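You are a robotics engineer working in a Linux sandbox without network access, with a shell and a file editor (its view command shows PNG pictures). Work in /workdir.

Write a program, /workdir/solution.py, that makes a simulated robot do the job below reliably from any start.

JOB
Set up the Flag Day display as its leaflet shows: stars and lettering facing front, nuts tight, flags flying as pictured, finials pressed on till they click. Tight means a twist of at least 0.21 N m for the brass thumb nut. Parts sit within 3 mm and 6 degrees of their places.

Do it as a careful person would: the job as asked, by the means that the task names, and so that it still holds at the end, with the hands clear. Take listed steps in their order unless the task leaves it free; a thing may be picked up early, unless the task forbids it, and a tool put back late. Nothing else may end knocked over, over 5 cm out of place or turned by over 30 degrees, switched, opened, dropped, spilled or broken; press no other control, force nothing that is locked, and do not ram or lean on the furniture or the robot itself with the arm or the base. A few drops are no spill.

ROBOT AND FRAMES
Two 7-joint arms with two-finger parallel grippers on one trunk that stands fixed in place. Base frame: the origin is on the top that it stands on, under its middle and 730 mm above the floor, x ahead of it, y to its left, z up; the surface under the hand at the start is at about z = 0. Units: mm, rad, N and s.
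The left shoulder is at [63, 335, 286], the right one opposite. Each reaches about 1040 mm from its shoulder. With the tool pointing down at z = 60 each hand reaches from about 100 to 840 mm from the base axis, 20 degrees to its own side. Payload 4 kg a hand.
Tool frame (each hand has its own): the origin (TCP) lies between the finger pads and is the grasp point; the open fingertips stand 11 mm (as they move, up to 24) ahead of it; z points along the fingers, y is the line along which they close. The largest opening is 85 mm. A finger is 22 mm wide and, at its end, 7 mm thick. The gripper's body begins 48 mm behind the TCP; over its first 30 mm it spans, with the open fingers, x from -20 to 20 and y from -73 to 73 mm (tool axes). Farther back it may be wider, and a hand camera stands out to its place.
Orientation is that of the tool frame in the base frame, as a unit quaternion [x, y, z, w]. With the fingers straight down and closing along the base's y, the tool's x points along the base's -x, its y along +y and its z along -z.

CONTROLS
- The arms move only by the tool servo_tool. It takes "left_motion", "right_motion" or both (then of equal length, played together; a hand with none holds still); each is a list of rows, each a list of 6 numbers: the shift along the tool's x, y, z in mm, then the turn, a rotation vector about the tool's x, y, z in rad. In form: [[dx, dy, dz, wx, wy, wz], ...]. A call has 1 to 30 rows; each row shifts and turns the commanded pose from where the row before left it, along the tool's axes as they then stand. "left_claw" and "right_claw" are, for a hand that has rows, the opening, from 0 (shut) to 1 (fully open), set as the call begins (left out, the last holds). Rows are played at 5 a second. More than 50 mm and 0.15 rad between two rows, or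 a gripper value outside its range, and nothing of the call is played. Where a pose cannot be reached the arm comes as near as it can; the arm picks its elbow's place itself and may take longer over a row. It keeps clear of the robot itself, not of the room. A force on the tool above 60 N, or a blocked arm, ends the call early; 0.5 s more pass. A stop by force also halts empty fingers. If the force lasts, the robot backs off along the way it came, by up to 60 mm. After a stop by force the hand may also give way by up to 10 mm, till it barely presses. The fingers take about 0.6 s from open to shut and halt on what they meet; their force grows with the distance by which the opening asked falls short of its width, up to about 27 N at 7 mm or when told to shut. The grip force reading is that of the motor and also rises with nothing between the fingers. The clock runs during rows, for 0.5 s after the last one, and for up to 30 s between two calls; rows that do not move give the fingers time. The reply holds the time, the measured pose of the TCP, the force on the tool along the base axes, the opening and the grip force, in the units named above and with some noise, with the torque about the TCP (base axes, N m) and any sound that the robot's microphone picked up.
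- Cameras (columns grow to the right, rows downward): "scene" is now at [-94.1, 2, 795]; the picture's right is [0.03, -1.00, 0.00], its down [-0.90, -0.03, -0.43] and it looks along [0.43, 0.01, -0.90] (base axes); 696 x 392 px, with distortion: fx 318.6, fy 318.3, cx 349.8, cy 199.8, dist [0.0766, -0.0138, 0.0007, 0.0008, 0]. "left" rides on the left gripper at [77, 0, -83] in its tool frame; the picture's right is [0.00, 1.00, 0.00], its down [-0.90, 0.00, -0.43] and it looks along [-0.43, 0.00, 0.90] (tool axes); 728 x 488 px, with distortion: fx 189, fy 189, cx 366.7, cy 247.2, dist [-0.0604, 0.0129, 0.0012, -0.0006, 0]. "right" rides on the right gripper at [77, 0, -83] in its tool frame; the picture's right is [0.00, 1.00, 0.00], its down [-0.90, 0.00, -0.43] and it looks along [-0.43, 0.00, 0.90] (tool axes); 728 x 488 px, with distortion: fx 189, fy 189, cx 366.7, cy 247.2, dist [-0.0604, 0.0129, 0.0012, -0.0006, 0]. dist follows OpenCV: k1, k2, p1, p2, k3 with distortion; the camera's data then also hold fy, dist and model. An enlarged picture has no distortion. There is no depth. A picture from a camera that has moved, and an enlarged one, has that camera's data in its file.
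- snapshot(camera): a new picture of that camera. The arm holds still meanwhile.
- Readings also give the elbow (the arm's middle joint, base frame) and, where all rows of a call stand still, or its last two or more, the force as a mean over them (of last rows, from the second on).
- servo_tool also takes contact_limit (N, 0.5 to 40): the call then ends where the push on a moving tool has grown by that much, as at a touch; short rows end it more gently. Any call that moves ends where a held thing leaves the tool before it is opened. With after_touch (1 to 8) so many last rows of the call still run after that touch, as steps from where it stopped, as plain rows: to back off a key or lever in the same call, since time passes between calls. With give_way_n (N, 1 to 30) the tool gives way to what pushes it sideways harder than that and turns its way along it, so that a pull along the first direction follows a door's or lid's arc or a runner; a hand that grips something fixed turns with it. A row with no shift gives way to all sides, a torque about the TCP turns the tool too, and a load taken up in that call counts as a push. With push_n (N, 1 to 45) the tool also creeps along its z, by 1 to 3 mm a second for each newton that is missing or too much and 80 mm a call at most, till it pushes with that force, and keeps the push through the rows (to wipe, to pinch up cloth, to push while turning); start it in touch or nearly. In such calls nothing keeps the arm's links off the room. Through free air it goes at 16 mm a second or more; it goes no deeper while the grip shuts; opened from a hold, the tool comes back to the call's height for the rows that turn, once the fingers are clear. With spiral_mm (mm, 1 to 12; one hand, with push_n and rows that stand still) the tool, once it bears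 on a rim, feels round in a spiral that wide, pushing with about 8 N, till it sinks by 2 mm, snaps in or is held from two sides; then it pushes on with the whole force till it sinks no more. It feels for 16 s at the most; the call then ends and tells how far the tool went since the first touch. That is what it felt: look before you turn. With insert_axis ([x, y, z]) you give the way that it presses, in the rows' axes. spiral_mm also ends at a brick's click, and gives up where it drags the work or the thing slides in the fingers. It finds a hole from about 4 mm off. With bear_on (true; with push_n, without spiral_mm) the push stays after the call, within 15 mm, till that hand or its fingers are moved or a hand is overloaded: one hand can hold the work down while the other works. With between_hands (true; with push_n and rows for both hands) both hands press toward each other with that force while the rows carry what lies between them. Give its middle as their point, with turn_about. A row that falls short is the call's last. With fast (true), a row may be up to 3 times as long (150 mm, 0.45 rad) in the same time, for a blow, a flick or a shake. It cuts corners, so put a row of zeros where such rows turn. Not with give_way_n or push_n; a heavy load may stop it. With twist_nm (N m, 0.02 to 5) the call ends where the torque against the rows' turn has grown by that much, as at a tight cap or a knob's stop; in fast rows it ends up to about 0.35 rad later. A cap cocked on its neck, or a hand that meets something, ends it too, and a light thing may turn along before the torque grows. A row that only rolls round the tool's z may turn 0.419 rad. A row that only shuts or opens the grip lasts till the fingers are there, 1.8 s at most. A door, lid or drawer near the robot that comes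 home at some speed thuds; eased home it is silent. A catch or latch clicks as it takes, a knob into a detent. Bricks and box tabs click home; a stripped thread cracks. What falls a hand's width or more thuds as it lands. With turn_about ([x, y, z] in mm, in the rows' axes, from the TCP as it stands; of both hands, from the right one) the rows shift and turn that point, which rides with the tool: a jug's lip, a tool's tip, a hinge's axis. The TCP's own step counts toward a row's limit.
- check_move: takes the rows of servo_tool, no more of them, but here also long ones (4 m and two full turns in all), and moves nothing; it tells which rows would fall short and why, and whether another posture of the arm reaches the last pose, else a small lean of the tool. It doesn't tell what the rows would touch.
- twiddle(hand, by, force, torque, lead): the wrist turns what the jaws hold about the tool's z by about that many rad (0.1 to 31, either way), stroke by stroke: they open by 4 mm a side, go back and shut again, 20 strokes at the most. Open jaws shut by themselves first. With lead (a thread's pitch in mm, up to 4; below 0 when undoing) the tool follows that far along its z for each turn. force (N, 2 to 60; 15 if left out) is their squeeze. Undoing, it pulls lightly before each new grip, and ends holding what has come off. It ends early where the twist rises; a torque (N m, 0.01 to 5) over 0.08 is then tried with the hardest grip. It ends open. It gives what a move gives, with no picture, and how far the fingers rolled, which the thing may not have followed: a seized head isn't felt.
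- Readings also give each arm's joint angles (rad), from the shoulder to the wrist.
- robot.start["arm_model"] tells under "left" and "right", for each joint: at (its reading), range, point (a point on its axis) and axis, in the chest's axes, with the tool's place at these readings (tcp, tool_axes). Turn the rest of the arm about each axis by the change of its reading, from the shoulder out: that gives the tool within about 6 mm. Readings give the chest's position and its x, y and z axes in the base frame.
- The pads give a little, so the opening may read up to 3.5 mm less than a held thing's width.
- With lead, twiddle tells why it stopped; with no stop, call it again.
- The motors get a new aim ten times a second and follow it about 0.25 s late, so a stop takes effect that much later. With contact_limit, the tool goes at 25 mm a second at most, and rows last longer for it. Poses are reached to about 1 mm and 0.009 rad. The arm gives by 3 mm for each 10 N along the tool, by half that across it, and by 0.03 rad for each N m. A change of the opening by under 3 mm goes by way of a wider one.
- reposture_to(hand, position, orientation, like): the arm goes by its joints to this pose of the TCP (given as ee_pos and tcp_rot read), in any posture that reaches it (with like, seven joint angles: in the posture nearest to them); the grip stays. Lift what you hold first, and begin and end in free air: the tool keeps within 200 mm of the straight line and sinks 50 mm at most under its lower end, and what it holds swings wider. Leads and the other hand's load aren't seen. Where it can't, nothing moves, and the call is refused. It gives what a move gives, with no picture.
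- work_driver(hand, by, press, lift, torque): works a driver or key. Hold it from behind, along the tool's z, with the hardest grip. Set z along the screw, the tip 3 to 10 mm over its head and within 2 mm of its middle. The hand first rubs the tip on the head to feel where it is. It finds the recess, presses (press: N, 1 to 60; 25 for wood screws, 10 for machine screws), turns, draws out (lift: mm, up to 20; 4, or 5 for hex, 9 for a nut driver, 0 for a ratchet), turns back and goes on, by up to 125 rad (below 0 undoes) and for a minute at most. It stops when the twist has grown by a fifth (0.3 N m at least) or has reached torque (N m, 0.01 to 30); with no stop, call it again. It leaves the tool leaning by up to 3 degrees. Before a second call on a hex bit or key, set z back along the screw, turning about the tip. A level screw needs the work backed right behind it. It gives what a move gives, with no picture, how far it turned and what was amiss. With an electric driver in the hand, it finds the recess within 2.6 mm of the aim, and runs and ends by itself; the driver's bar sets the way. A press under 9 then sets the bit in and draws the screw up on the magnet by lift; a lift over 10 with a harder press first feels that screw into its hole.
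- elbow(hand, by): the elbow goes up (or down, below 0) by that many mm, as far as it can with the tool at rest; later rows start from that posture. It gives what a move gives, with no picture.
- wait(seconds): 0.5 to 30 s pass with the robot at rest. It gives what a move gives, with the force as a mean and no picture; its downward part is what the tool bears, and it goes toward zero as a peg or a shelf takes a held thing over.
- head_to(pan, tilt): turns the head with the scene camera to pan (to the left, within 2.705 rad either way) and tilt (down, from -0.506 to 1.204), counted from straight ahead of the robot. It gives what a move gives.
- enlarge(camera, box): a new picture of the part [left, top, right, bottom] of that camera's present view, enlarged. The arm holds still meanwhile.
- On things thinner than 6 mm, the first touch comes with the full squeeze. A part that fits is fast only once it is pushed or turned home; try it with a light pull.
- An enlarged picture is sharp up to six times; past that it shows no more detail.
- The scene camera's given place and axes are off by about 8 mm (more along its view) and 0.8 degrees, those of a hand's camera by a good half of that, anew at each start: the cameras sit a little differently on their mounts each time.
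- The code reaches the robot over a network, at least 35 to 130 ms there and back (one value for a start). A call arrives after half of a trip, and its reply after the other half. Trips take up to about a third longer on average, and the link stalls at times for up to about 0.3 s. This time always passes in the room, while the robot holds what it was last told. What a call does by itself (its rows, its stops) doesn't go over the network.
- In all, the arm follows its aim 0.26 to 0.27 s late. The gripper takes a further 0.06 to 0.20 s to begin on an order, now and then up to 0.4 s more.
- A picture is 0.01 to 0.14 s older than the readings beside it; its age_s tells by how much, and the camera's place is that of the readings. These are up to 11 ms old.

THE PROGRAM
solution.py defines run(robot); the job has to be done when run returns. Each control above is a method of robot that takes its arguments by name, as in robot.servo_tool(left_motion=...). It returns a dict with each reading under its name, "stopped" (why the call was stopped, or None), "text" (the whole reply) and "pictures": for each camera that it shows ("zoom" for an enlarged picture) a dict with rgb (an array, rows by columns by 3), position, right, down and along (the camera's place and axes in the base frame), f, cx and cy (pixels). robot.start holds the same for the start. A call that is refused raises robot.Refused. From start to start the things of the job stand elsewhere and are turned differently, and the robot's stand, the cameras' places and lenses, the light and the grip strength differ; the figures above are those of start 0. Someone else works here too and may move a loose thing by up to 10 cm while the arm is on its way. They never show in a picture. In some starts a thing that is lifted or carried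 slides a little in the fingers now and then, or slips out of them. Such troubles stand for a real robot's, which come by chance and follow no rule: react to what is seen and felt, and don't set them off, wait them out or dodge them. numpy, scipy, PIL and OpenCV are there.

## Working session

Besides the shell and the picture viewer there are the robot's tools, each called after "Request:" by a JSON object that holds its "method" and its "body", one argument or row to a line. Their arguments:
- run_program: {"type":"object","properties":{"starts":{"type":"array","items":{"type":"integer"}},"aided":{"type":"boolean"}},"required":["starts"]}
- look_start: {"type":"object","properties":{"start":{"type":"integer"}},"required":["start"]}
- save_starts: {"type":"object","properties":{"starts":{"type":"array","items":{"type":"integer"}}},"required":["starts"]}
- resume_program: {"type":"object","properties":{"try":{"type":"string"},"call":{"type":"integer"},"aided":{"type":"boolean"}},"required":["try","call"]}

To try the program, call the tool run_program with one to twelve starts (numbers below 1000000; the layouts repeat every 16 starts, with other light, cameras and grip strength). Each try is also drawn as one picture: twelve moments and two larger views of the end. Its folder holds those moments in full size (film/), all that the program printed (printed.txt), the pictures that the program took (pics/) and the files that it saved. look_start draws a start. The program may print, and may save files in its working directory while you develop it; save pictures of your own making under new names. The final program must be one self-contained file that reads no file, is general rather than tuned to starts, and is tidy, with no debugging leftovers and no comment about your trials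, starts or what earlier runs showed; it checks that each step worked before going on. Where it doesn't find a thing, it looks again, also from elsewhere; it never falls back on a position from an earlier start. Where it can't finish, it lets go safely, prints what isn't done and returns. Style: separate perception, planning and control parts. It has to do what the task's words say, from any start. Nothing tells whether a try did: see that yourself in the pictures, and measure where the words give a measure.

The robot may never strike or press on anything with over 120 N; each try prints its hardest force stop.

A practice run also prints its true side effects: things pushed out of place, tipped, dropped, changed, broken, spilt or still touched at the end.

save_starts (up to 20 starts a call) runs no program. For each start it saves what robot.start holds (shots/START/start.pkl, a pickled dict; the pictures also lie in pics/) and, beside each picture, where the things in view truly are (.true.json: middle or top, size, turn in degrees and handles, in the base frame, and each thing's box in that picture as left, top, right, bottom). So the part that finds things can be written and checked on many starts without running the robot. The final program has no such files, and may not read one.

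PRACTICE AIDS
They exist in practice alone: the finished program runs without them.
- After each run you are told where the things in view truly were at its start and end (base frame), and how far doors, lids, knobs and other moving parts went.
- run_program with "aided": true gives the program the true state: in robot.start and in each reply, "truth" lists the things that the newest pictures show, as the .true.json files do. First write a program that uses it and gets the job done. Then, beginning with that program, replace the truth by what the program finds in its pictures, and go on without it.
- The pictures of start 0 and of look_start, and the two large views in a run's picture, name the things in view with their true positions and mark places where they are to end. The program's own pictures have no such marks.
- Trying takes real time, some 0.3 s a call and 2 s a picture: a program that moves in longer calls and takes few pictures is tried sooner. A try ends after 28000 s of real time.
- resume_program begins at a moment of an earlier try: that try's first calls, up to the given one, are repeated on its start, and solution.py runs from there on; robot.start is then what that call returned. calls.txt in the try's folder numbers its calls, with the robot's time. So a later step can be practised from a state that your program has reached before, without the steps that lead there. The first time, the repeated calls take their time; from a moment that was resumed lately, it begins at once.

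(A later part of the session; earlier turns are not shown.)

```bash
cd /workdir; python3 - <<'E'
import glob,cv2,numpy as np
ims=[]
for s in range(173,183):
    f=sorted(glob.glob(f'runs/060_start{s}/film/*.png'))[-1]
    im=cv2.imread(f); im=cv2.resize(im,(640,int(640*im.shape[0]/im.shape[1])))
    cv2.putText(im,str(s),(8,28),0,1,(0,0,255),2); ims.append(im)
while len(ims)%3: ims.append(np.zeros_like(ims[0]))
cv2.imwrite('/tmp/ends.png',np.vstack([np.hstack(ims[i:i+3]) for i in range(0,len(ims),3)]))
E
for s in 173 174 175 176 177 178 179 180 181 182; do echo "$s: $(awk '{print $4}' runs/060_start$s/calls.txt | sort | uniq -c | tr '\n' ' ' | tr -s ' ')"; done; grep -n "0\.21\|TIGHT\|NUT_TORQUE" solution.py | head
```

```text
173:  81 enlarge 1 head_to 70 reposture_to 304 servo_tool 3 snapshot 
174:  97 enlarge 1 head_to 92 reposture_to 330 servo_tool 3 snapshot 
175:  87 enlarge 1 head_to 73 reposture_to 316 servo_tool 3 snapshot 
176:  80 enlarge 1 head_to 69 reposture_to 286 servo_tool 3 snapshot 
177:  88 enlarge 1 head_to 75 reposture_to 314 servo_tool 3 snapshot 
178:  82 enlarge 1 head_to 72 reposture_to 290 servo_tool 3 snapshot 
179:  82 enlarge 1 head_to 72 reposture_to 316 servo_tool 3 snapshot 
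180:  84 enlarge 1 head_to 73 reposture_to 293 servo_tool 3 snapshot 
181:  107 enlarge 1 head_to 96 reposture_to 334 servo_tool 3 snapshot 
182:  117 enlarge 1 head_to 116 reposture_to 378 servo_tool 3 snapshot 
186:NUT_HEIGHT, THREAD_LENGTH, THREAD_PITCH, TIGHT = 14.0, 7.3, 1.0, 0.21
2570:                if max(twists) > TIGHT:
```

View /tmp/ends.png

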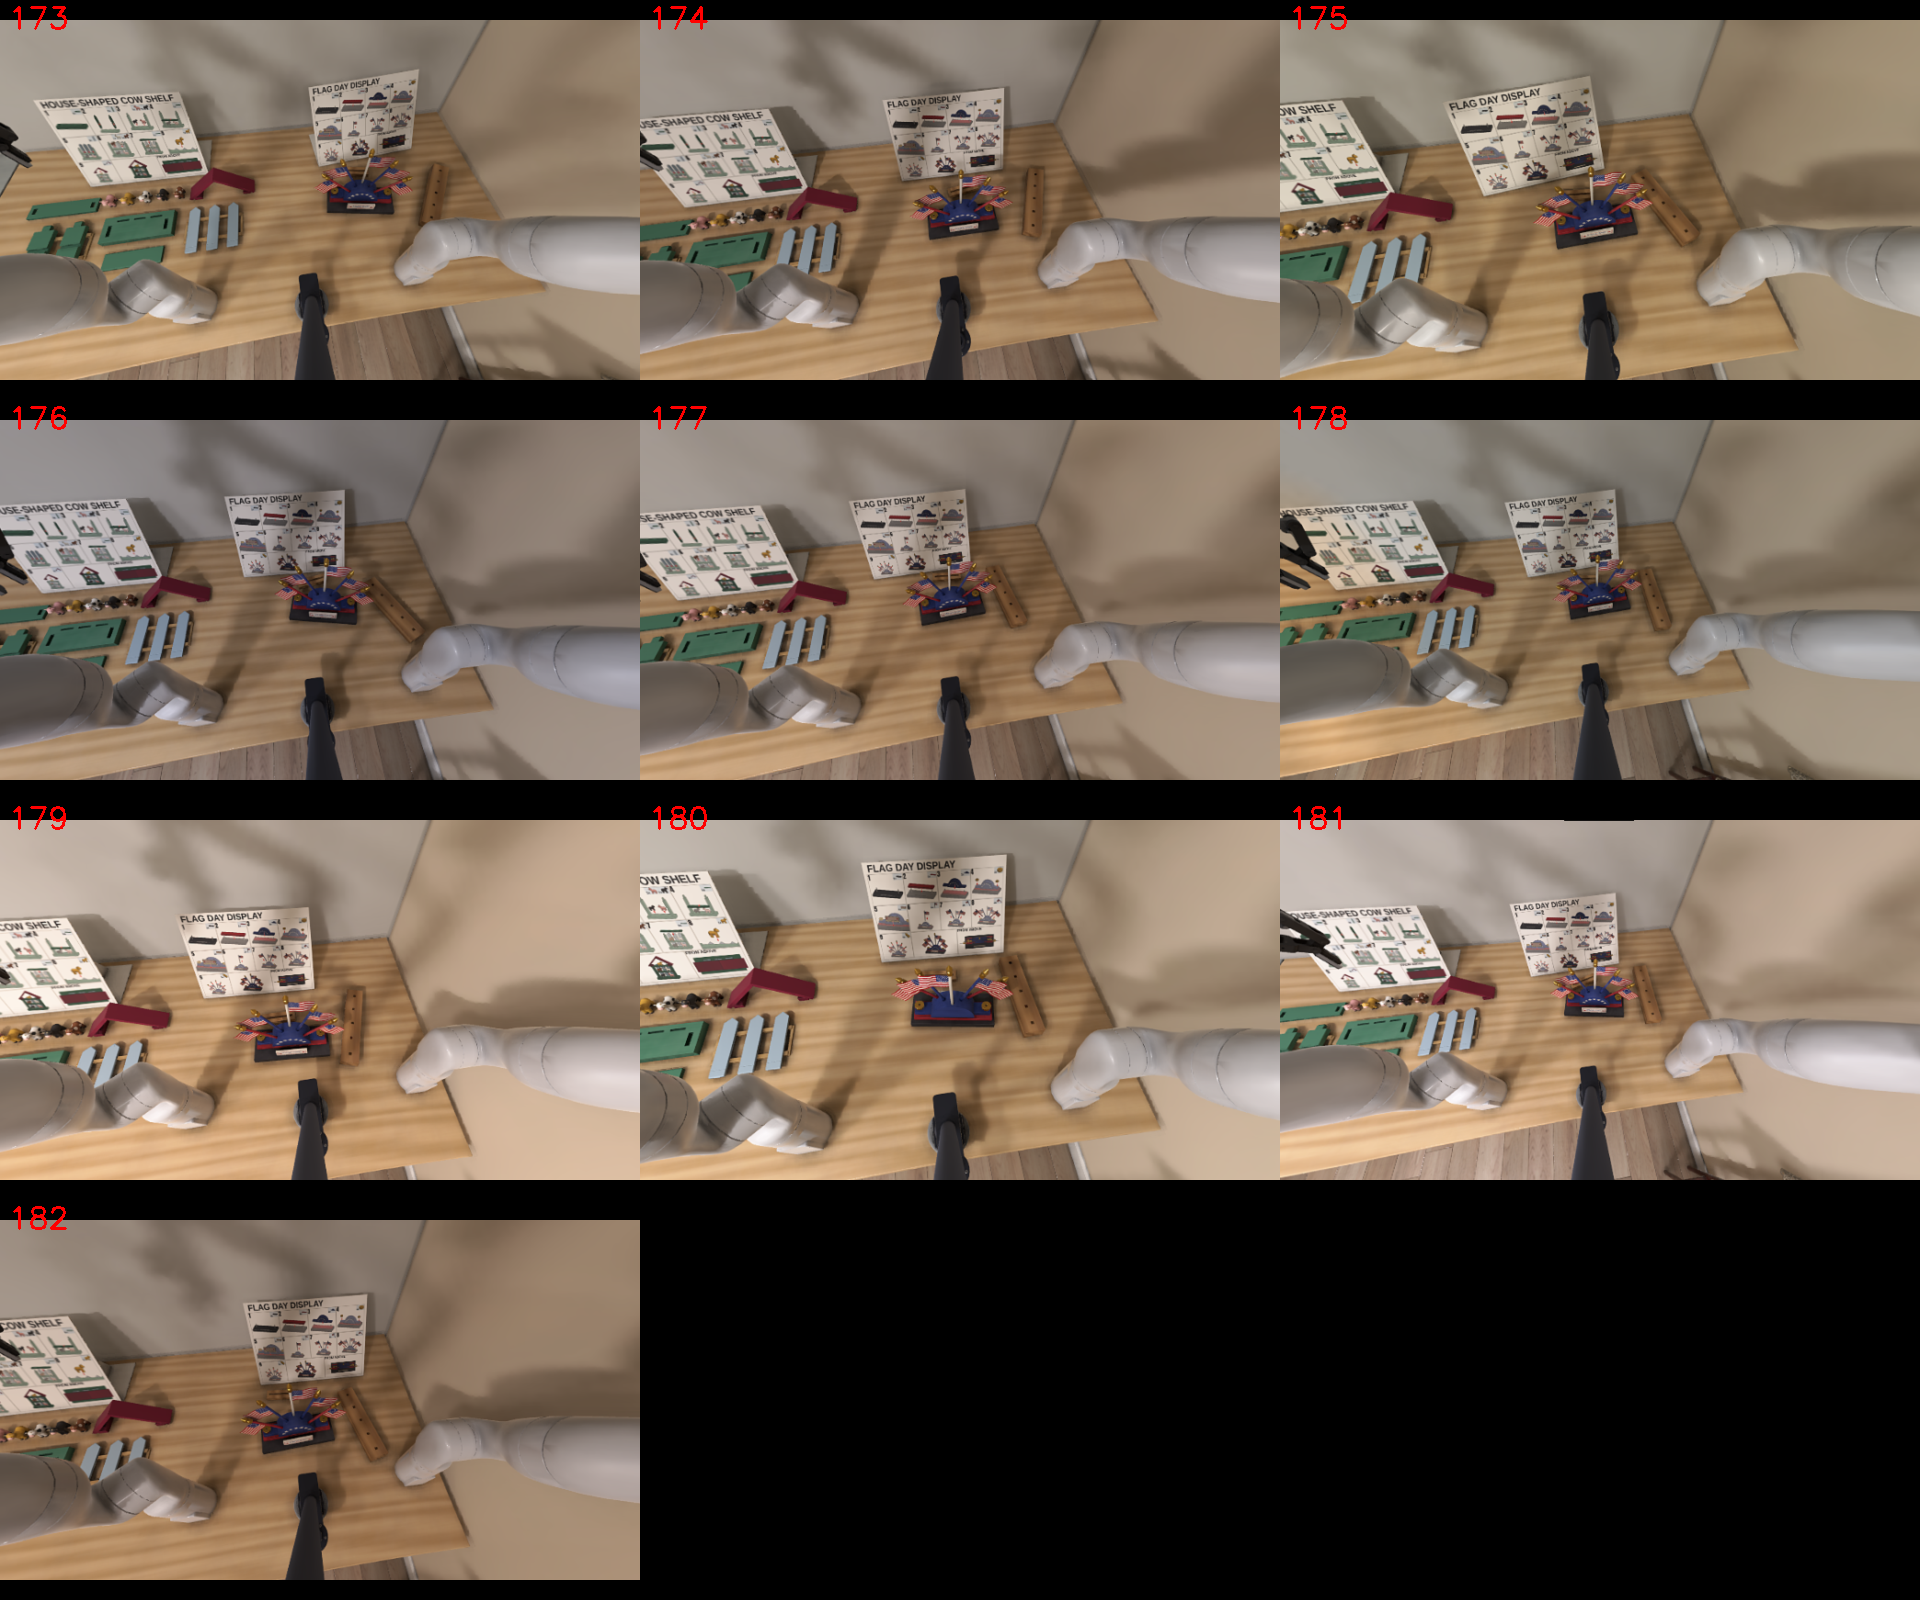

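View /workdir/runs/060_start182/film.png

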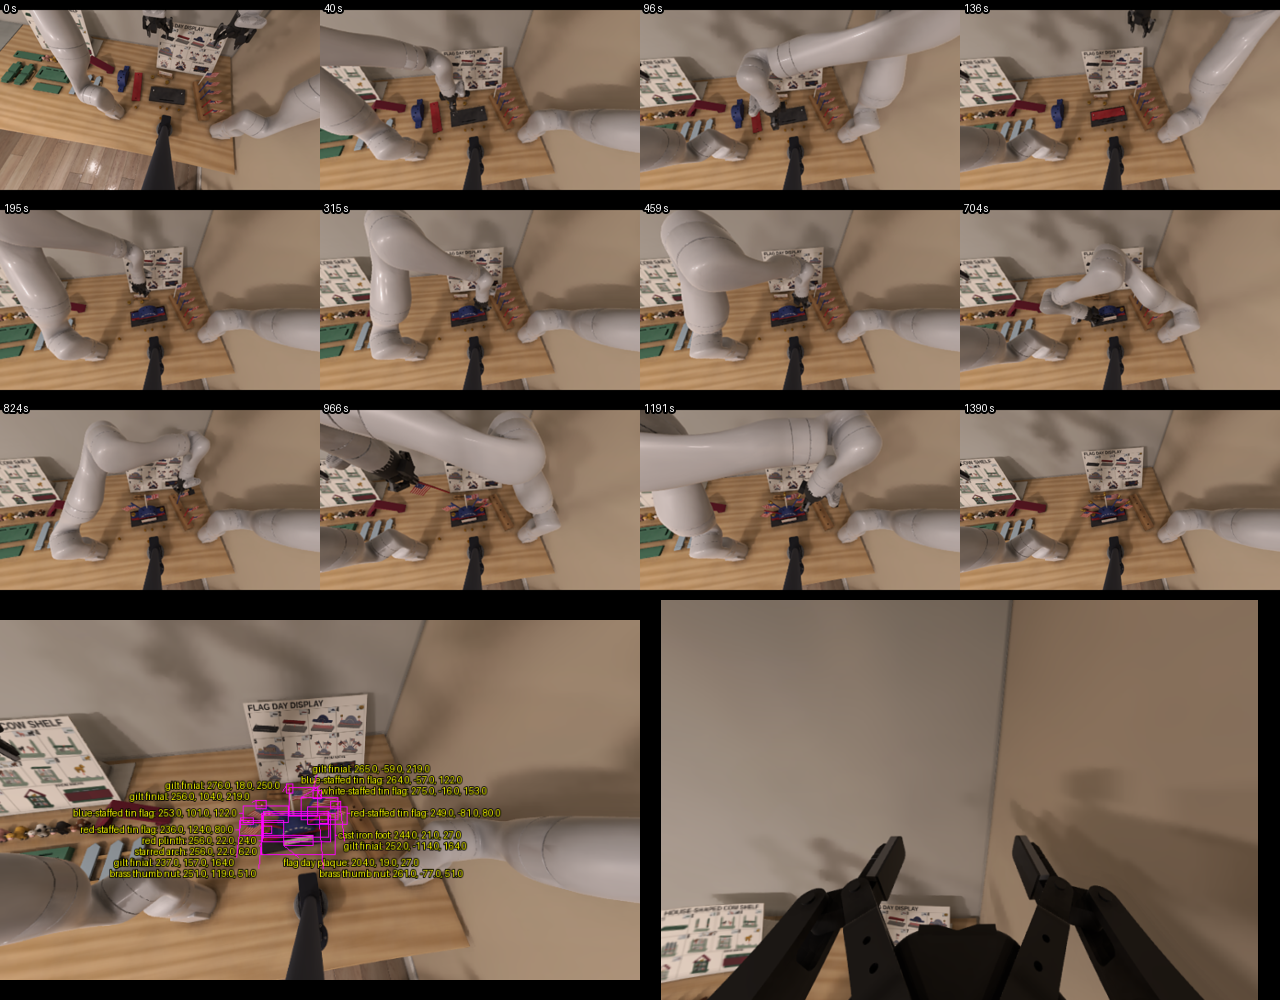

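```bash
cd /workdir; python3 - <<'E'
import glob,cv2,numpy as np,os
for s in (174,181,182):
    fs=sorted(glob.glob(f'runs/060_start{s}/pics/*.png'))
    ims=[]
    for f in fs:
        im=cv2.imread(f); k=min(165/im.shape[1],135/im.shape[0]); im=cv2.resize(im,None,fx=k,fy=k,interpolation=cv2.INTER_AREA)
        c=np.zeros((135,165,3),np.uint8); c[:im.shape[0],:im.shape[1]]=im
        cv2.putText(c,os.path.basename(f)[:3],(2,12),0,.45,(0,255,255),1); ims.append(c)
    while len(ims)%12: ims.append(np.zeros_like(ims[0]))
    cv2.imwrite(f'/tmp/p{s}.png',np.vstack([np.hstack(ims[i:i+12]) for i in range(0,len(ims),12)])); print(s,len(fs))
E
sed -n 2545,2580p solution.py
```

```text
174 103
181 113
182 123
                return hand.move_by(12 * self.way_out)
        raise Setback(f"the {self.step.name} does not click")

    def screw_down(self):
        """Turns the nut, which is held on the start of its thread, stroke by stroke till it is tight."""
        hand, width, goal, lead = self.hand, self.step.width, self.goal(), THREAD_PITCH / (2 * np.pi)
        back, forth = free_roll(hand.arm, hand.posture, hand_balls(width + 9) + (0, 0, -3, 0), self.place.obstacles())
        if forth - back < 0.7:
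            raise Setback(f"no room to turn the {self.step.name}")
        first = [self.tool_for(shift(z=THREAD_LENGTH - 0.5 - lead * roll) @ turn(-roll * Z))
                 for roll in np.arange(0, min(forth, 3.0) + 0.01, 0.13)]
        hand.play(rows_through([hand.aim] + first))
        turned = roll = 0.13 * (len(first) - 1)
        hand.load, seated = None, False
        for _ in range(int(75 / (forth - back)) + 3):
            height = 0.0 if seated else max(THREAD_LENGTH - lead * turned, 0.0)
            start = goal @ shift(z=height) @ turn(-back * Z) @ grip_at(2.3, 0, 0, 0, width).tool
            there = hand.aim @ turn((back - roll) * Z)
            hand.play([STILL] * 2 + rolling_rows(back - roll) + rows_between(there, start, 5.0), width + 8)
            if seated:
                hand.squeeze()
                twists = []
                for _ in range(int(min(2.4, forth - back) / 0.15)):
                    hand.play(rolling_rows(0.15), 0.0)
                    twists.append(-hand.reading("torque") @ hand.tool[:3, 2])
                if max(twists) > TIGHT:
                    return
                roll, seated = back + 0.15 * len(twists), False
            else:
                reply = hand.play([STILL] * 3 + rolling_rows(forth - back, min(height, lead * (forth - back))), 0.0, twist_nm=0.16)
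                roll = back + (-heading(inverse(goal @ turn(-back * Z)) @ hand.tool @ TOOL_DOWN) + 0.3) % (2 * np.pi) - 0.3
                turned, seated = turned + roll - back, bool(reply["stopped"])
                if not hand.holds(width):
                    raise Setback(f"the {self.step.name} is not on its stud")
        raise Setback(f"the {self.step.name} does not get tight")
```

View /tmp/p182.png

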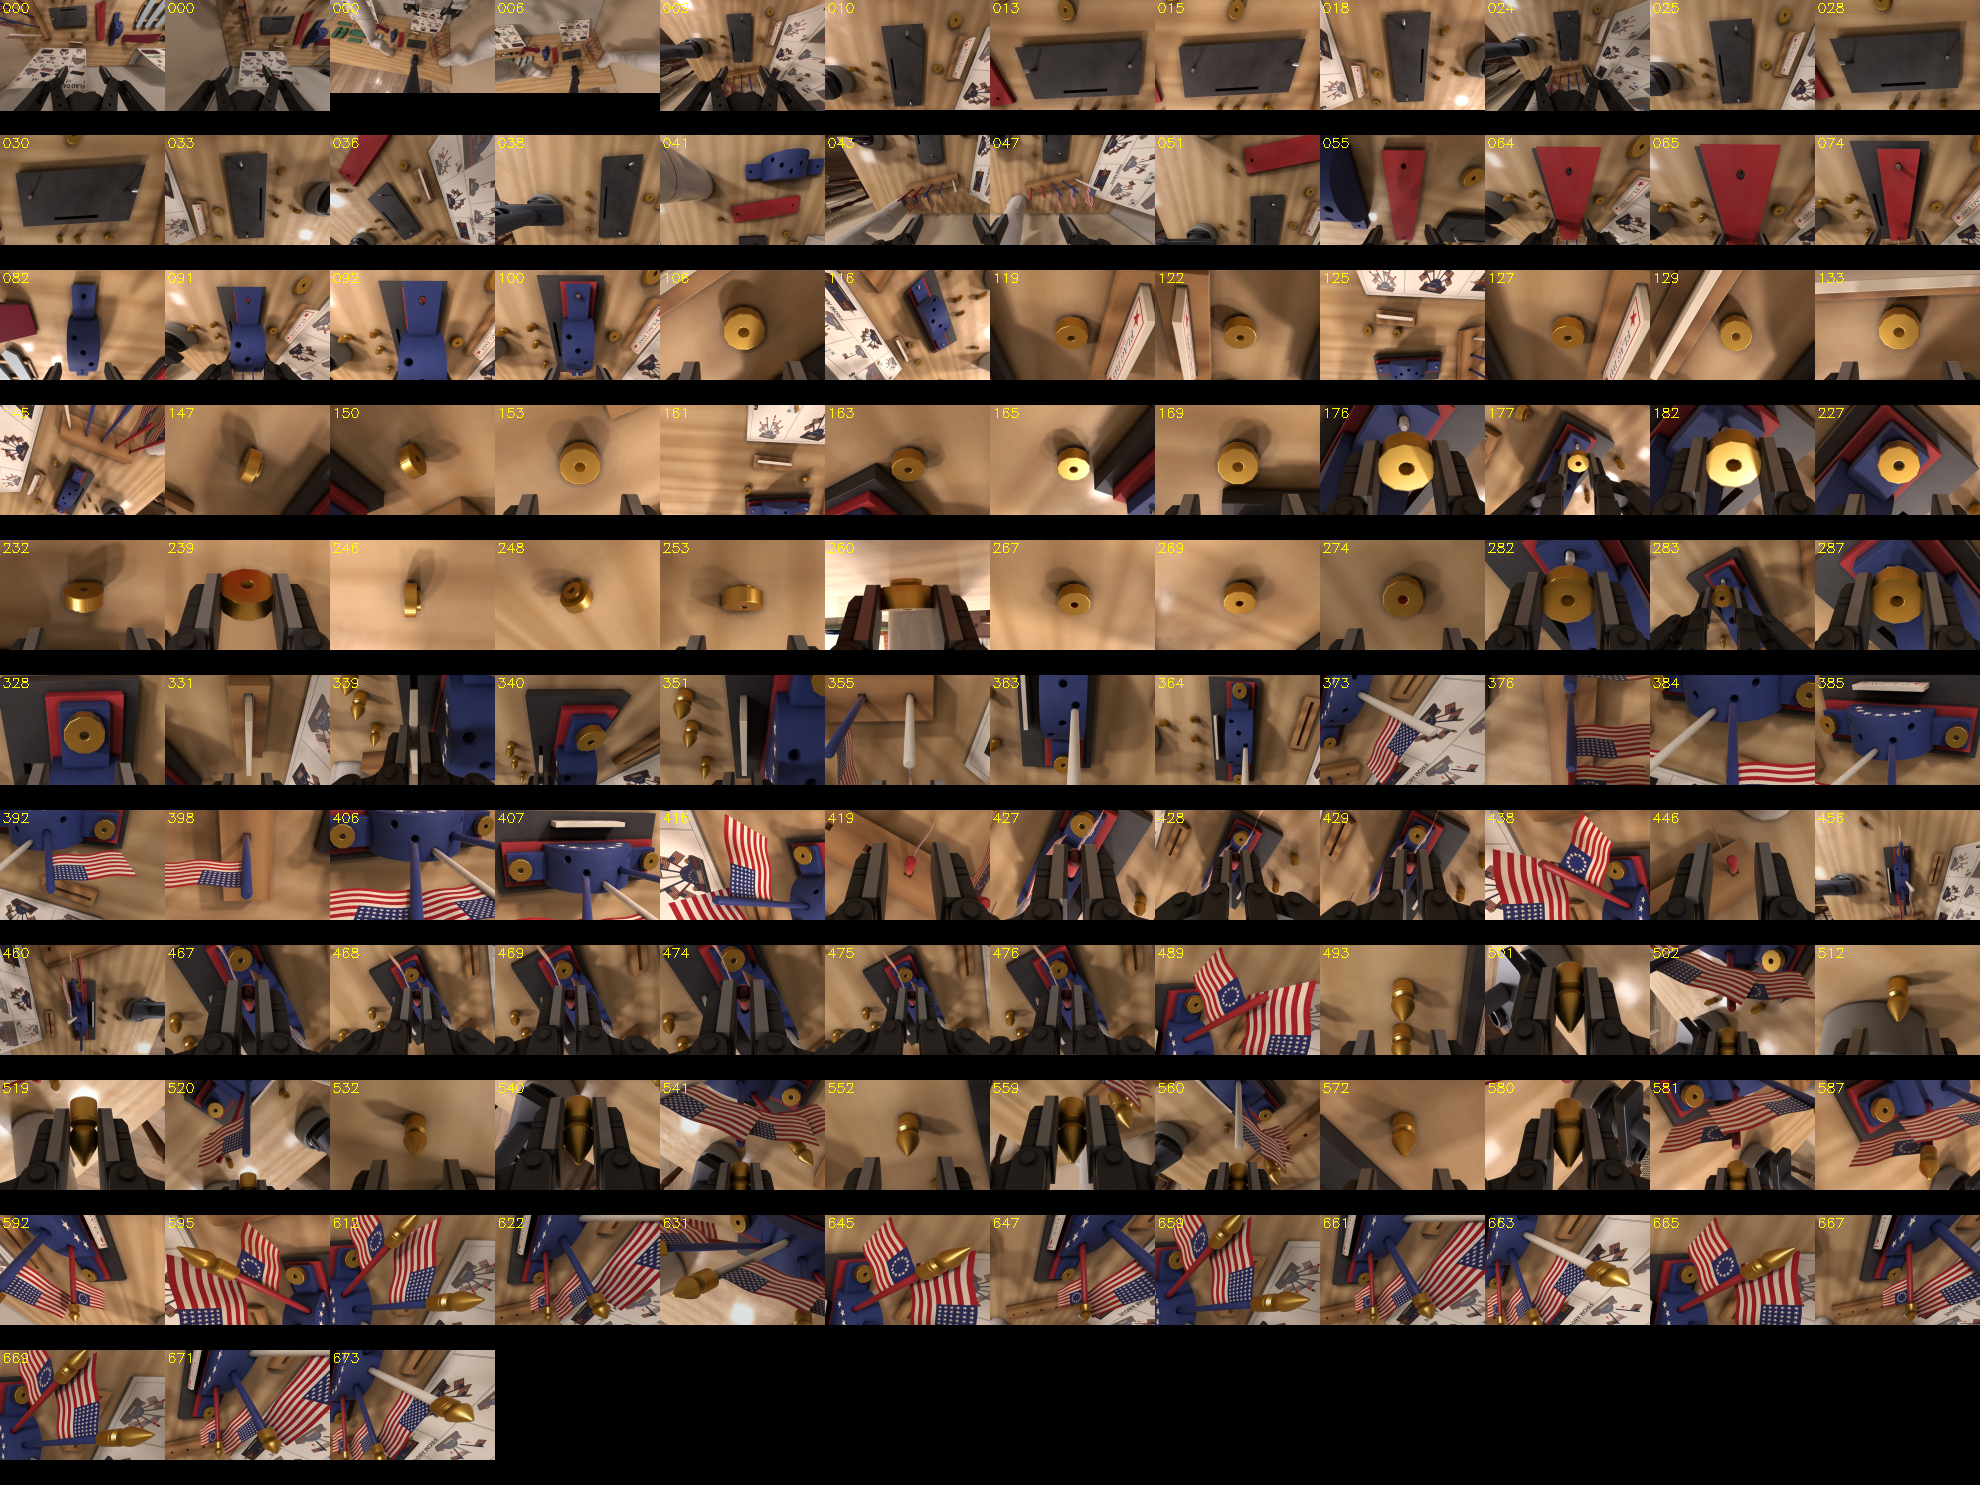

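View /tmp/p181.png

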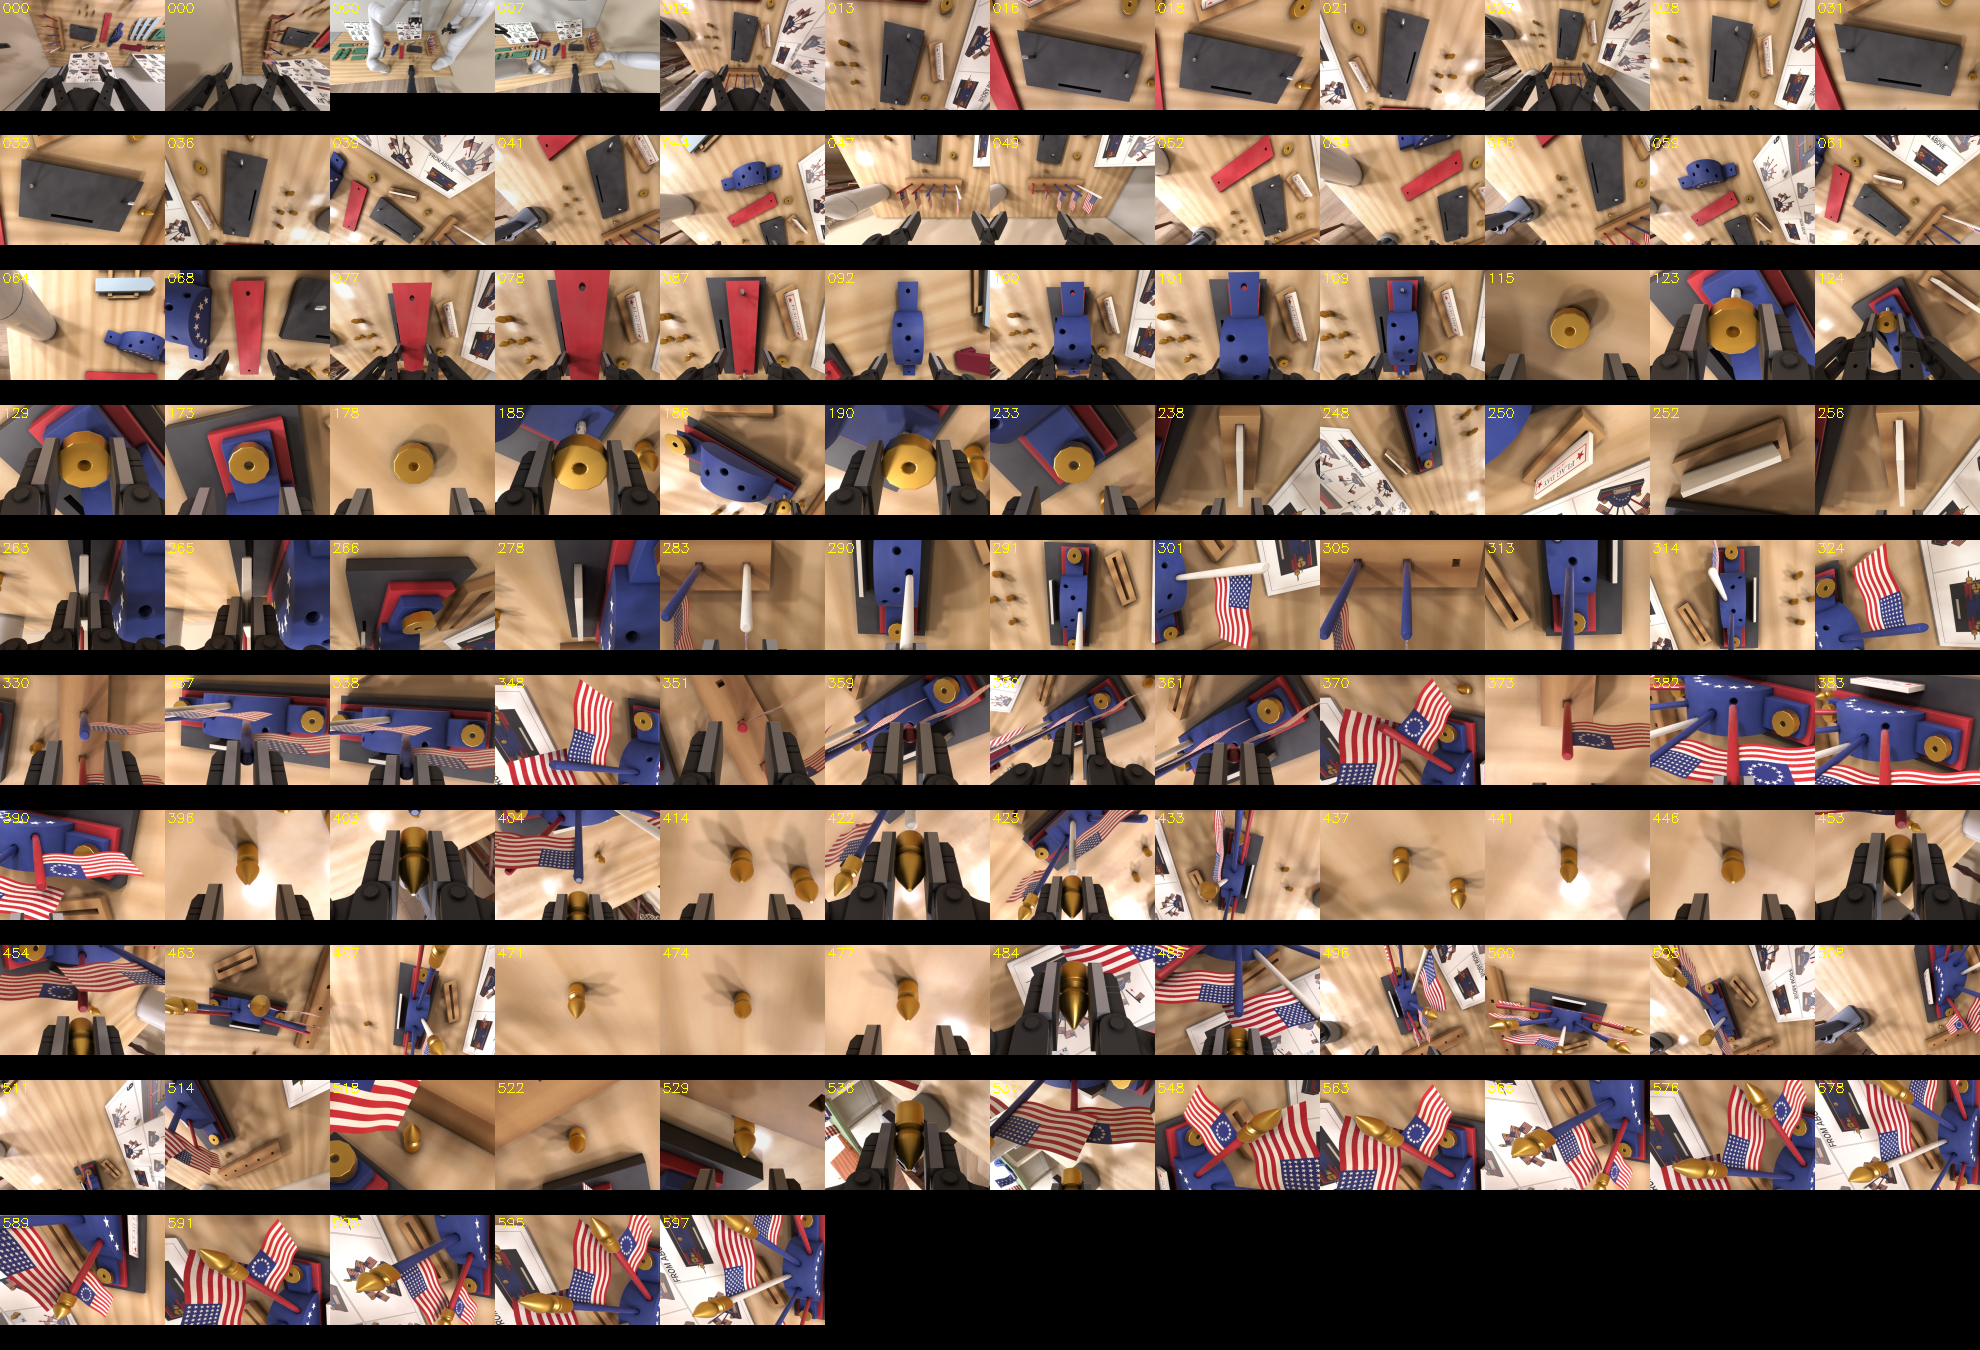

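View /tmp/p174.png

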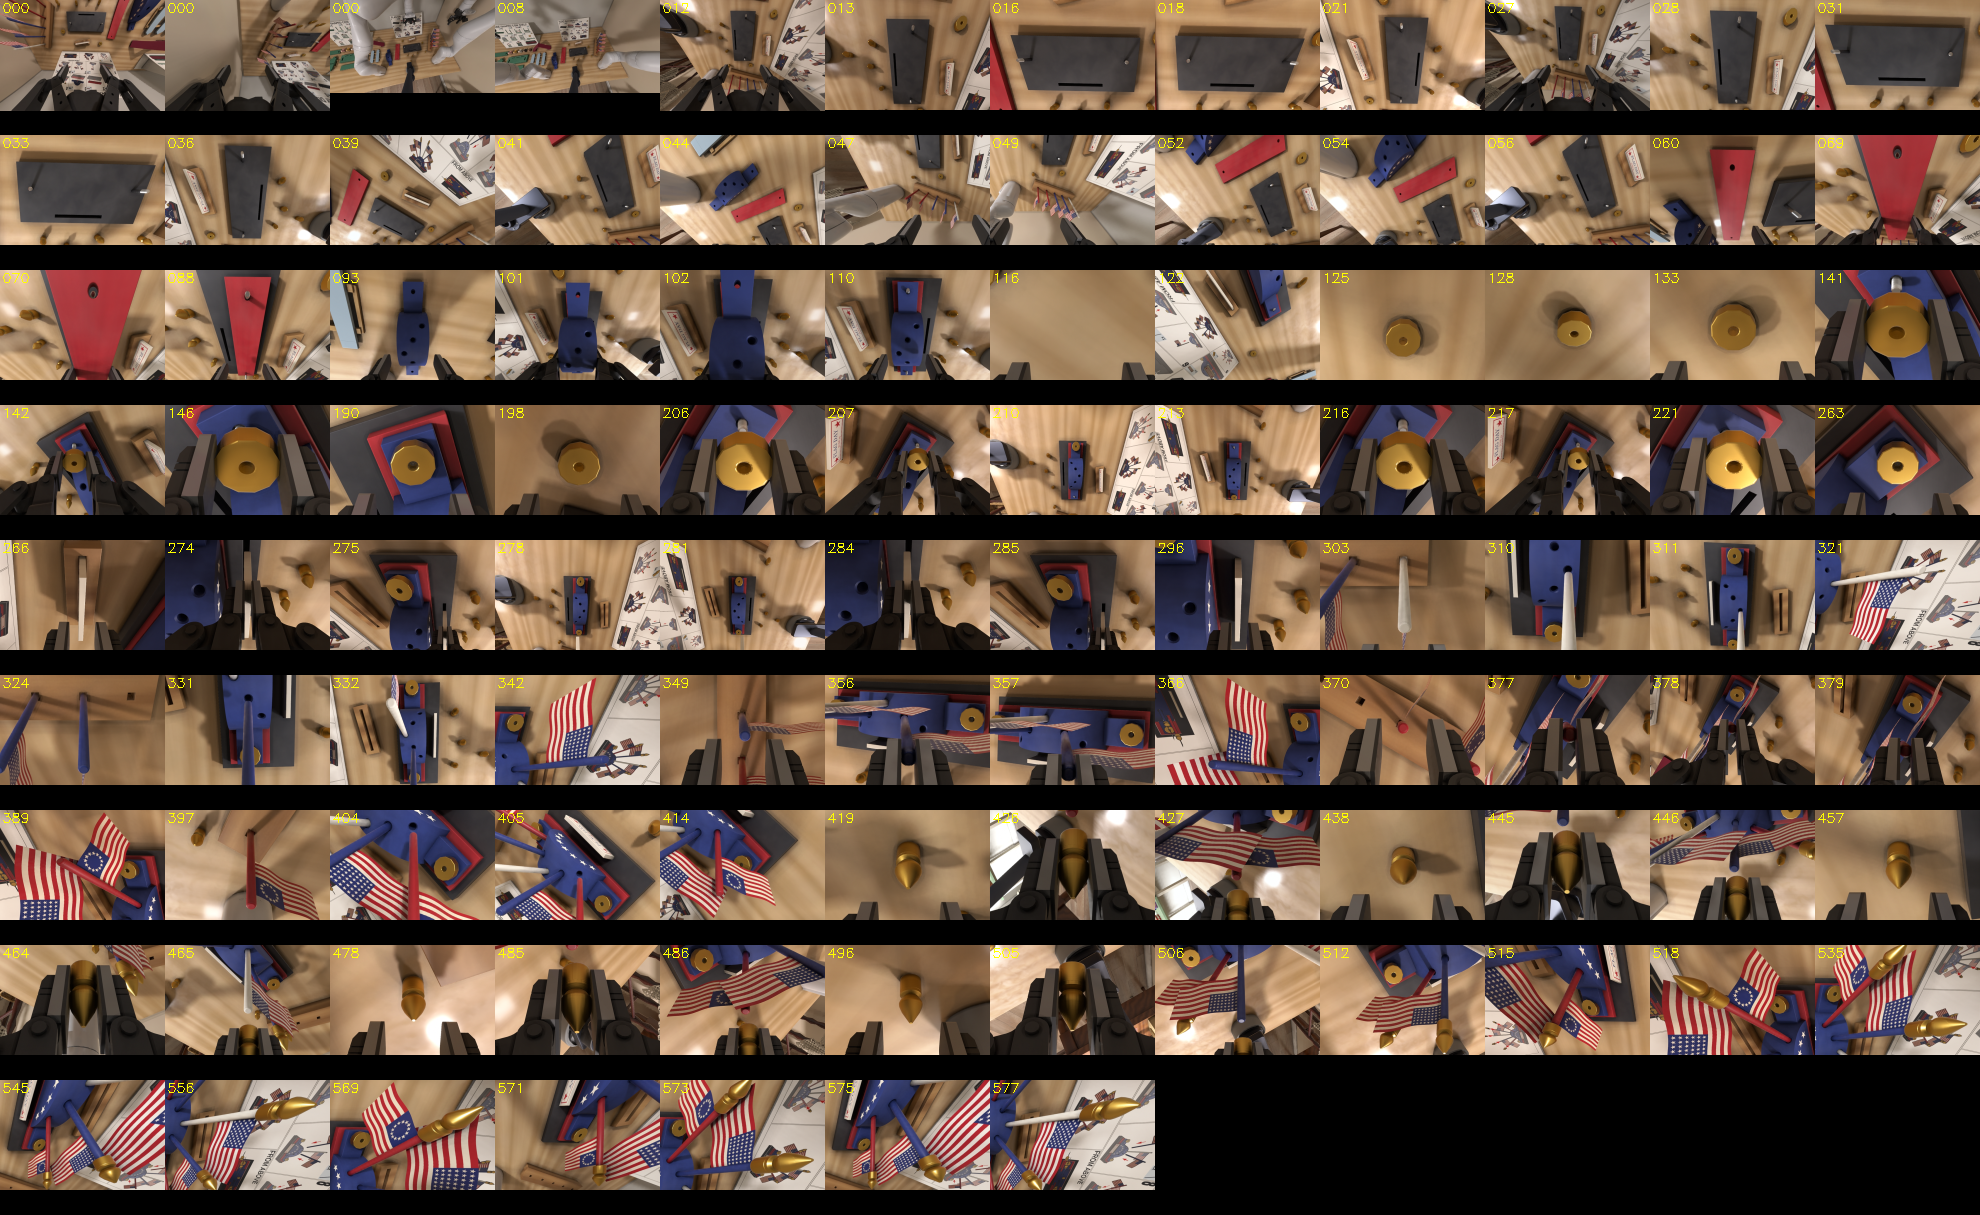

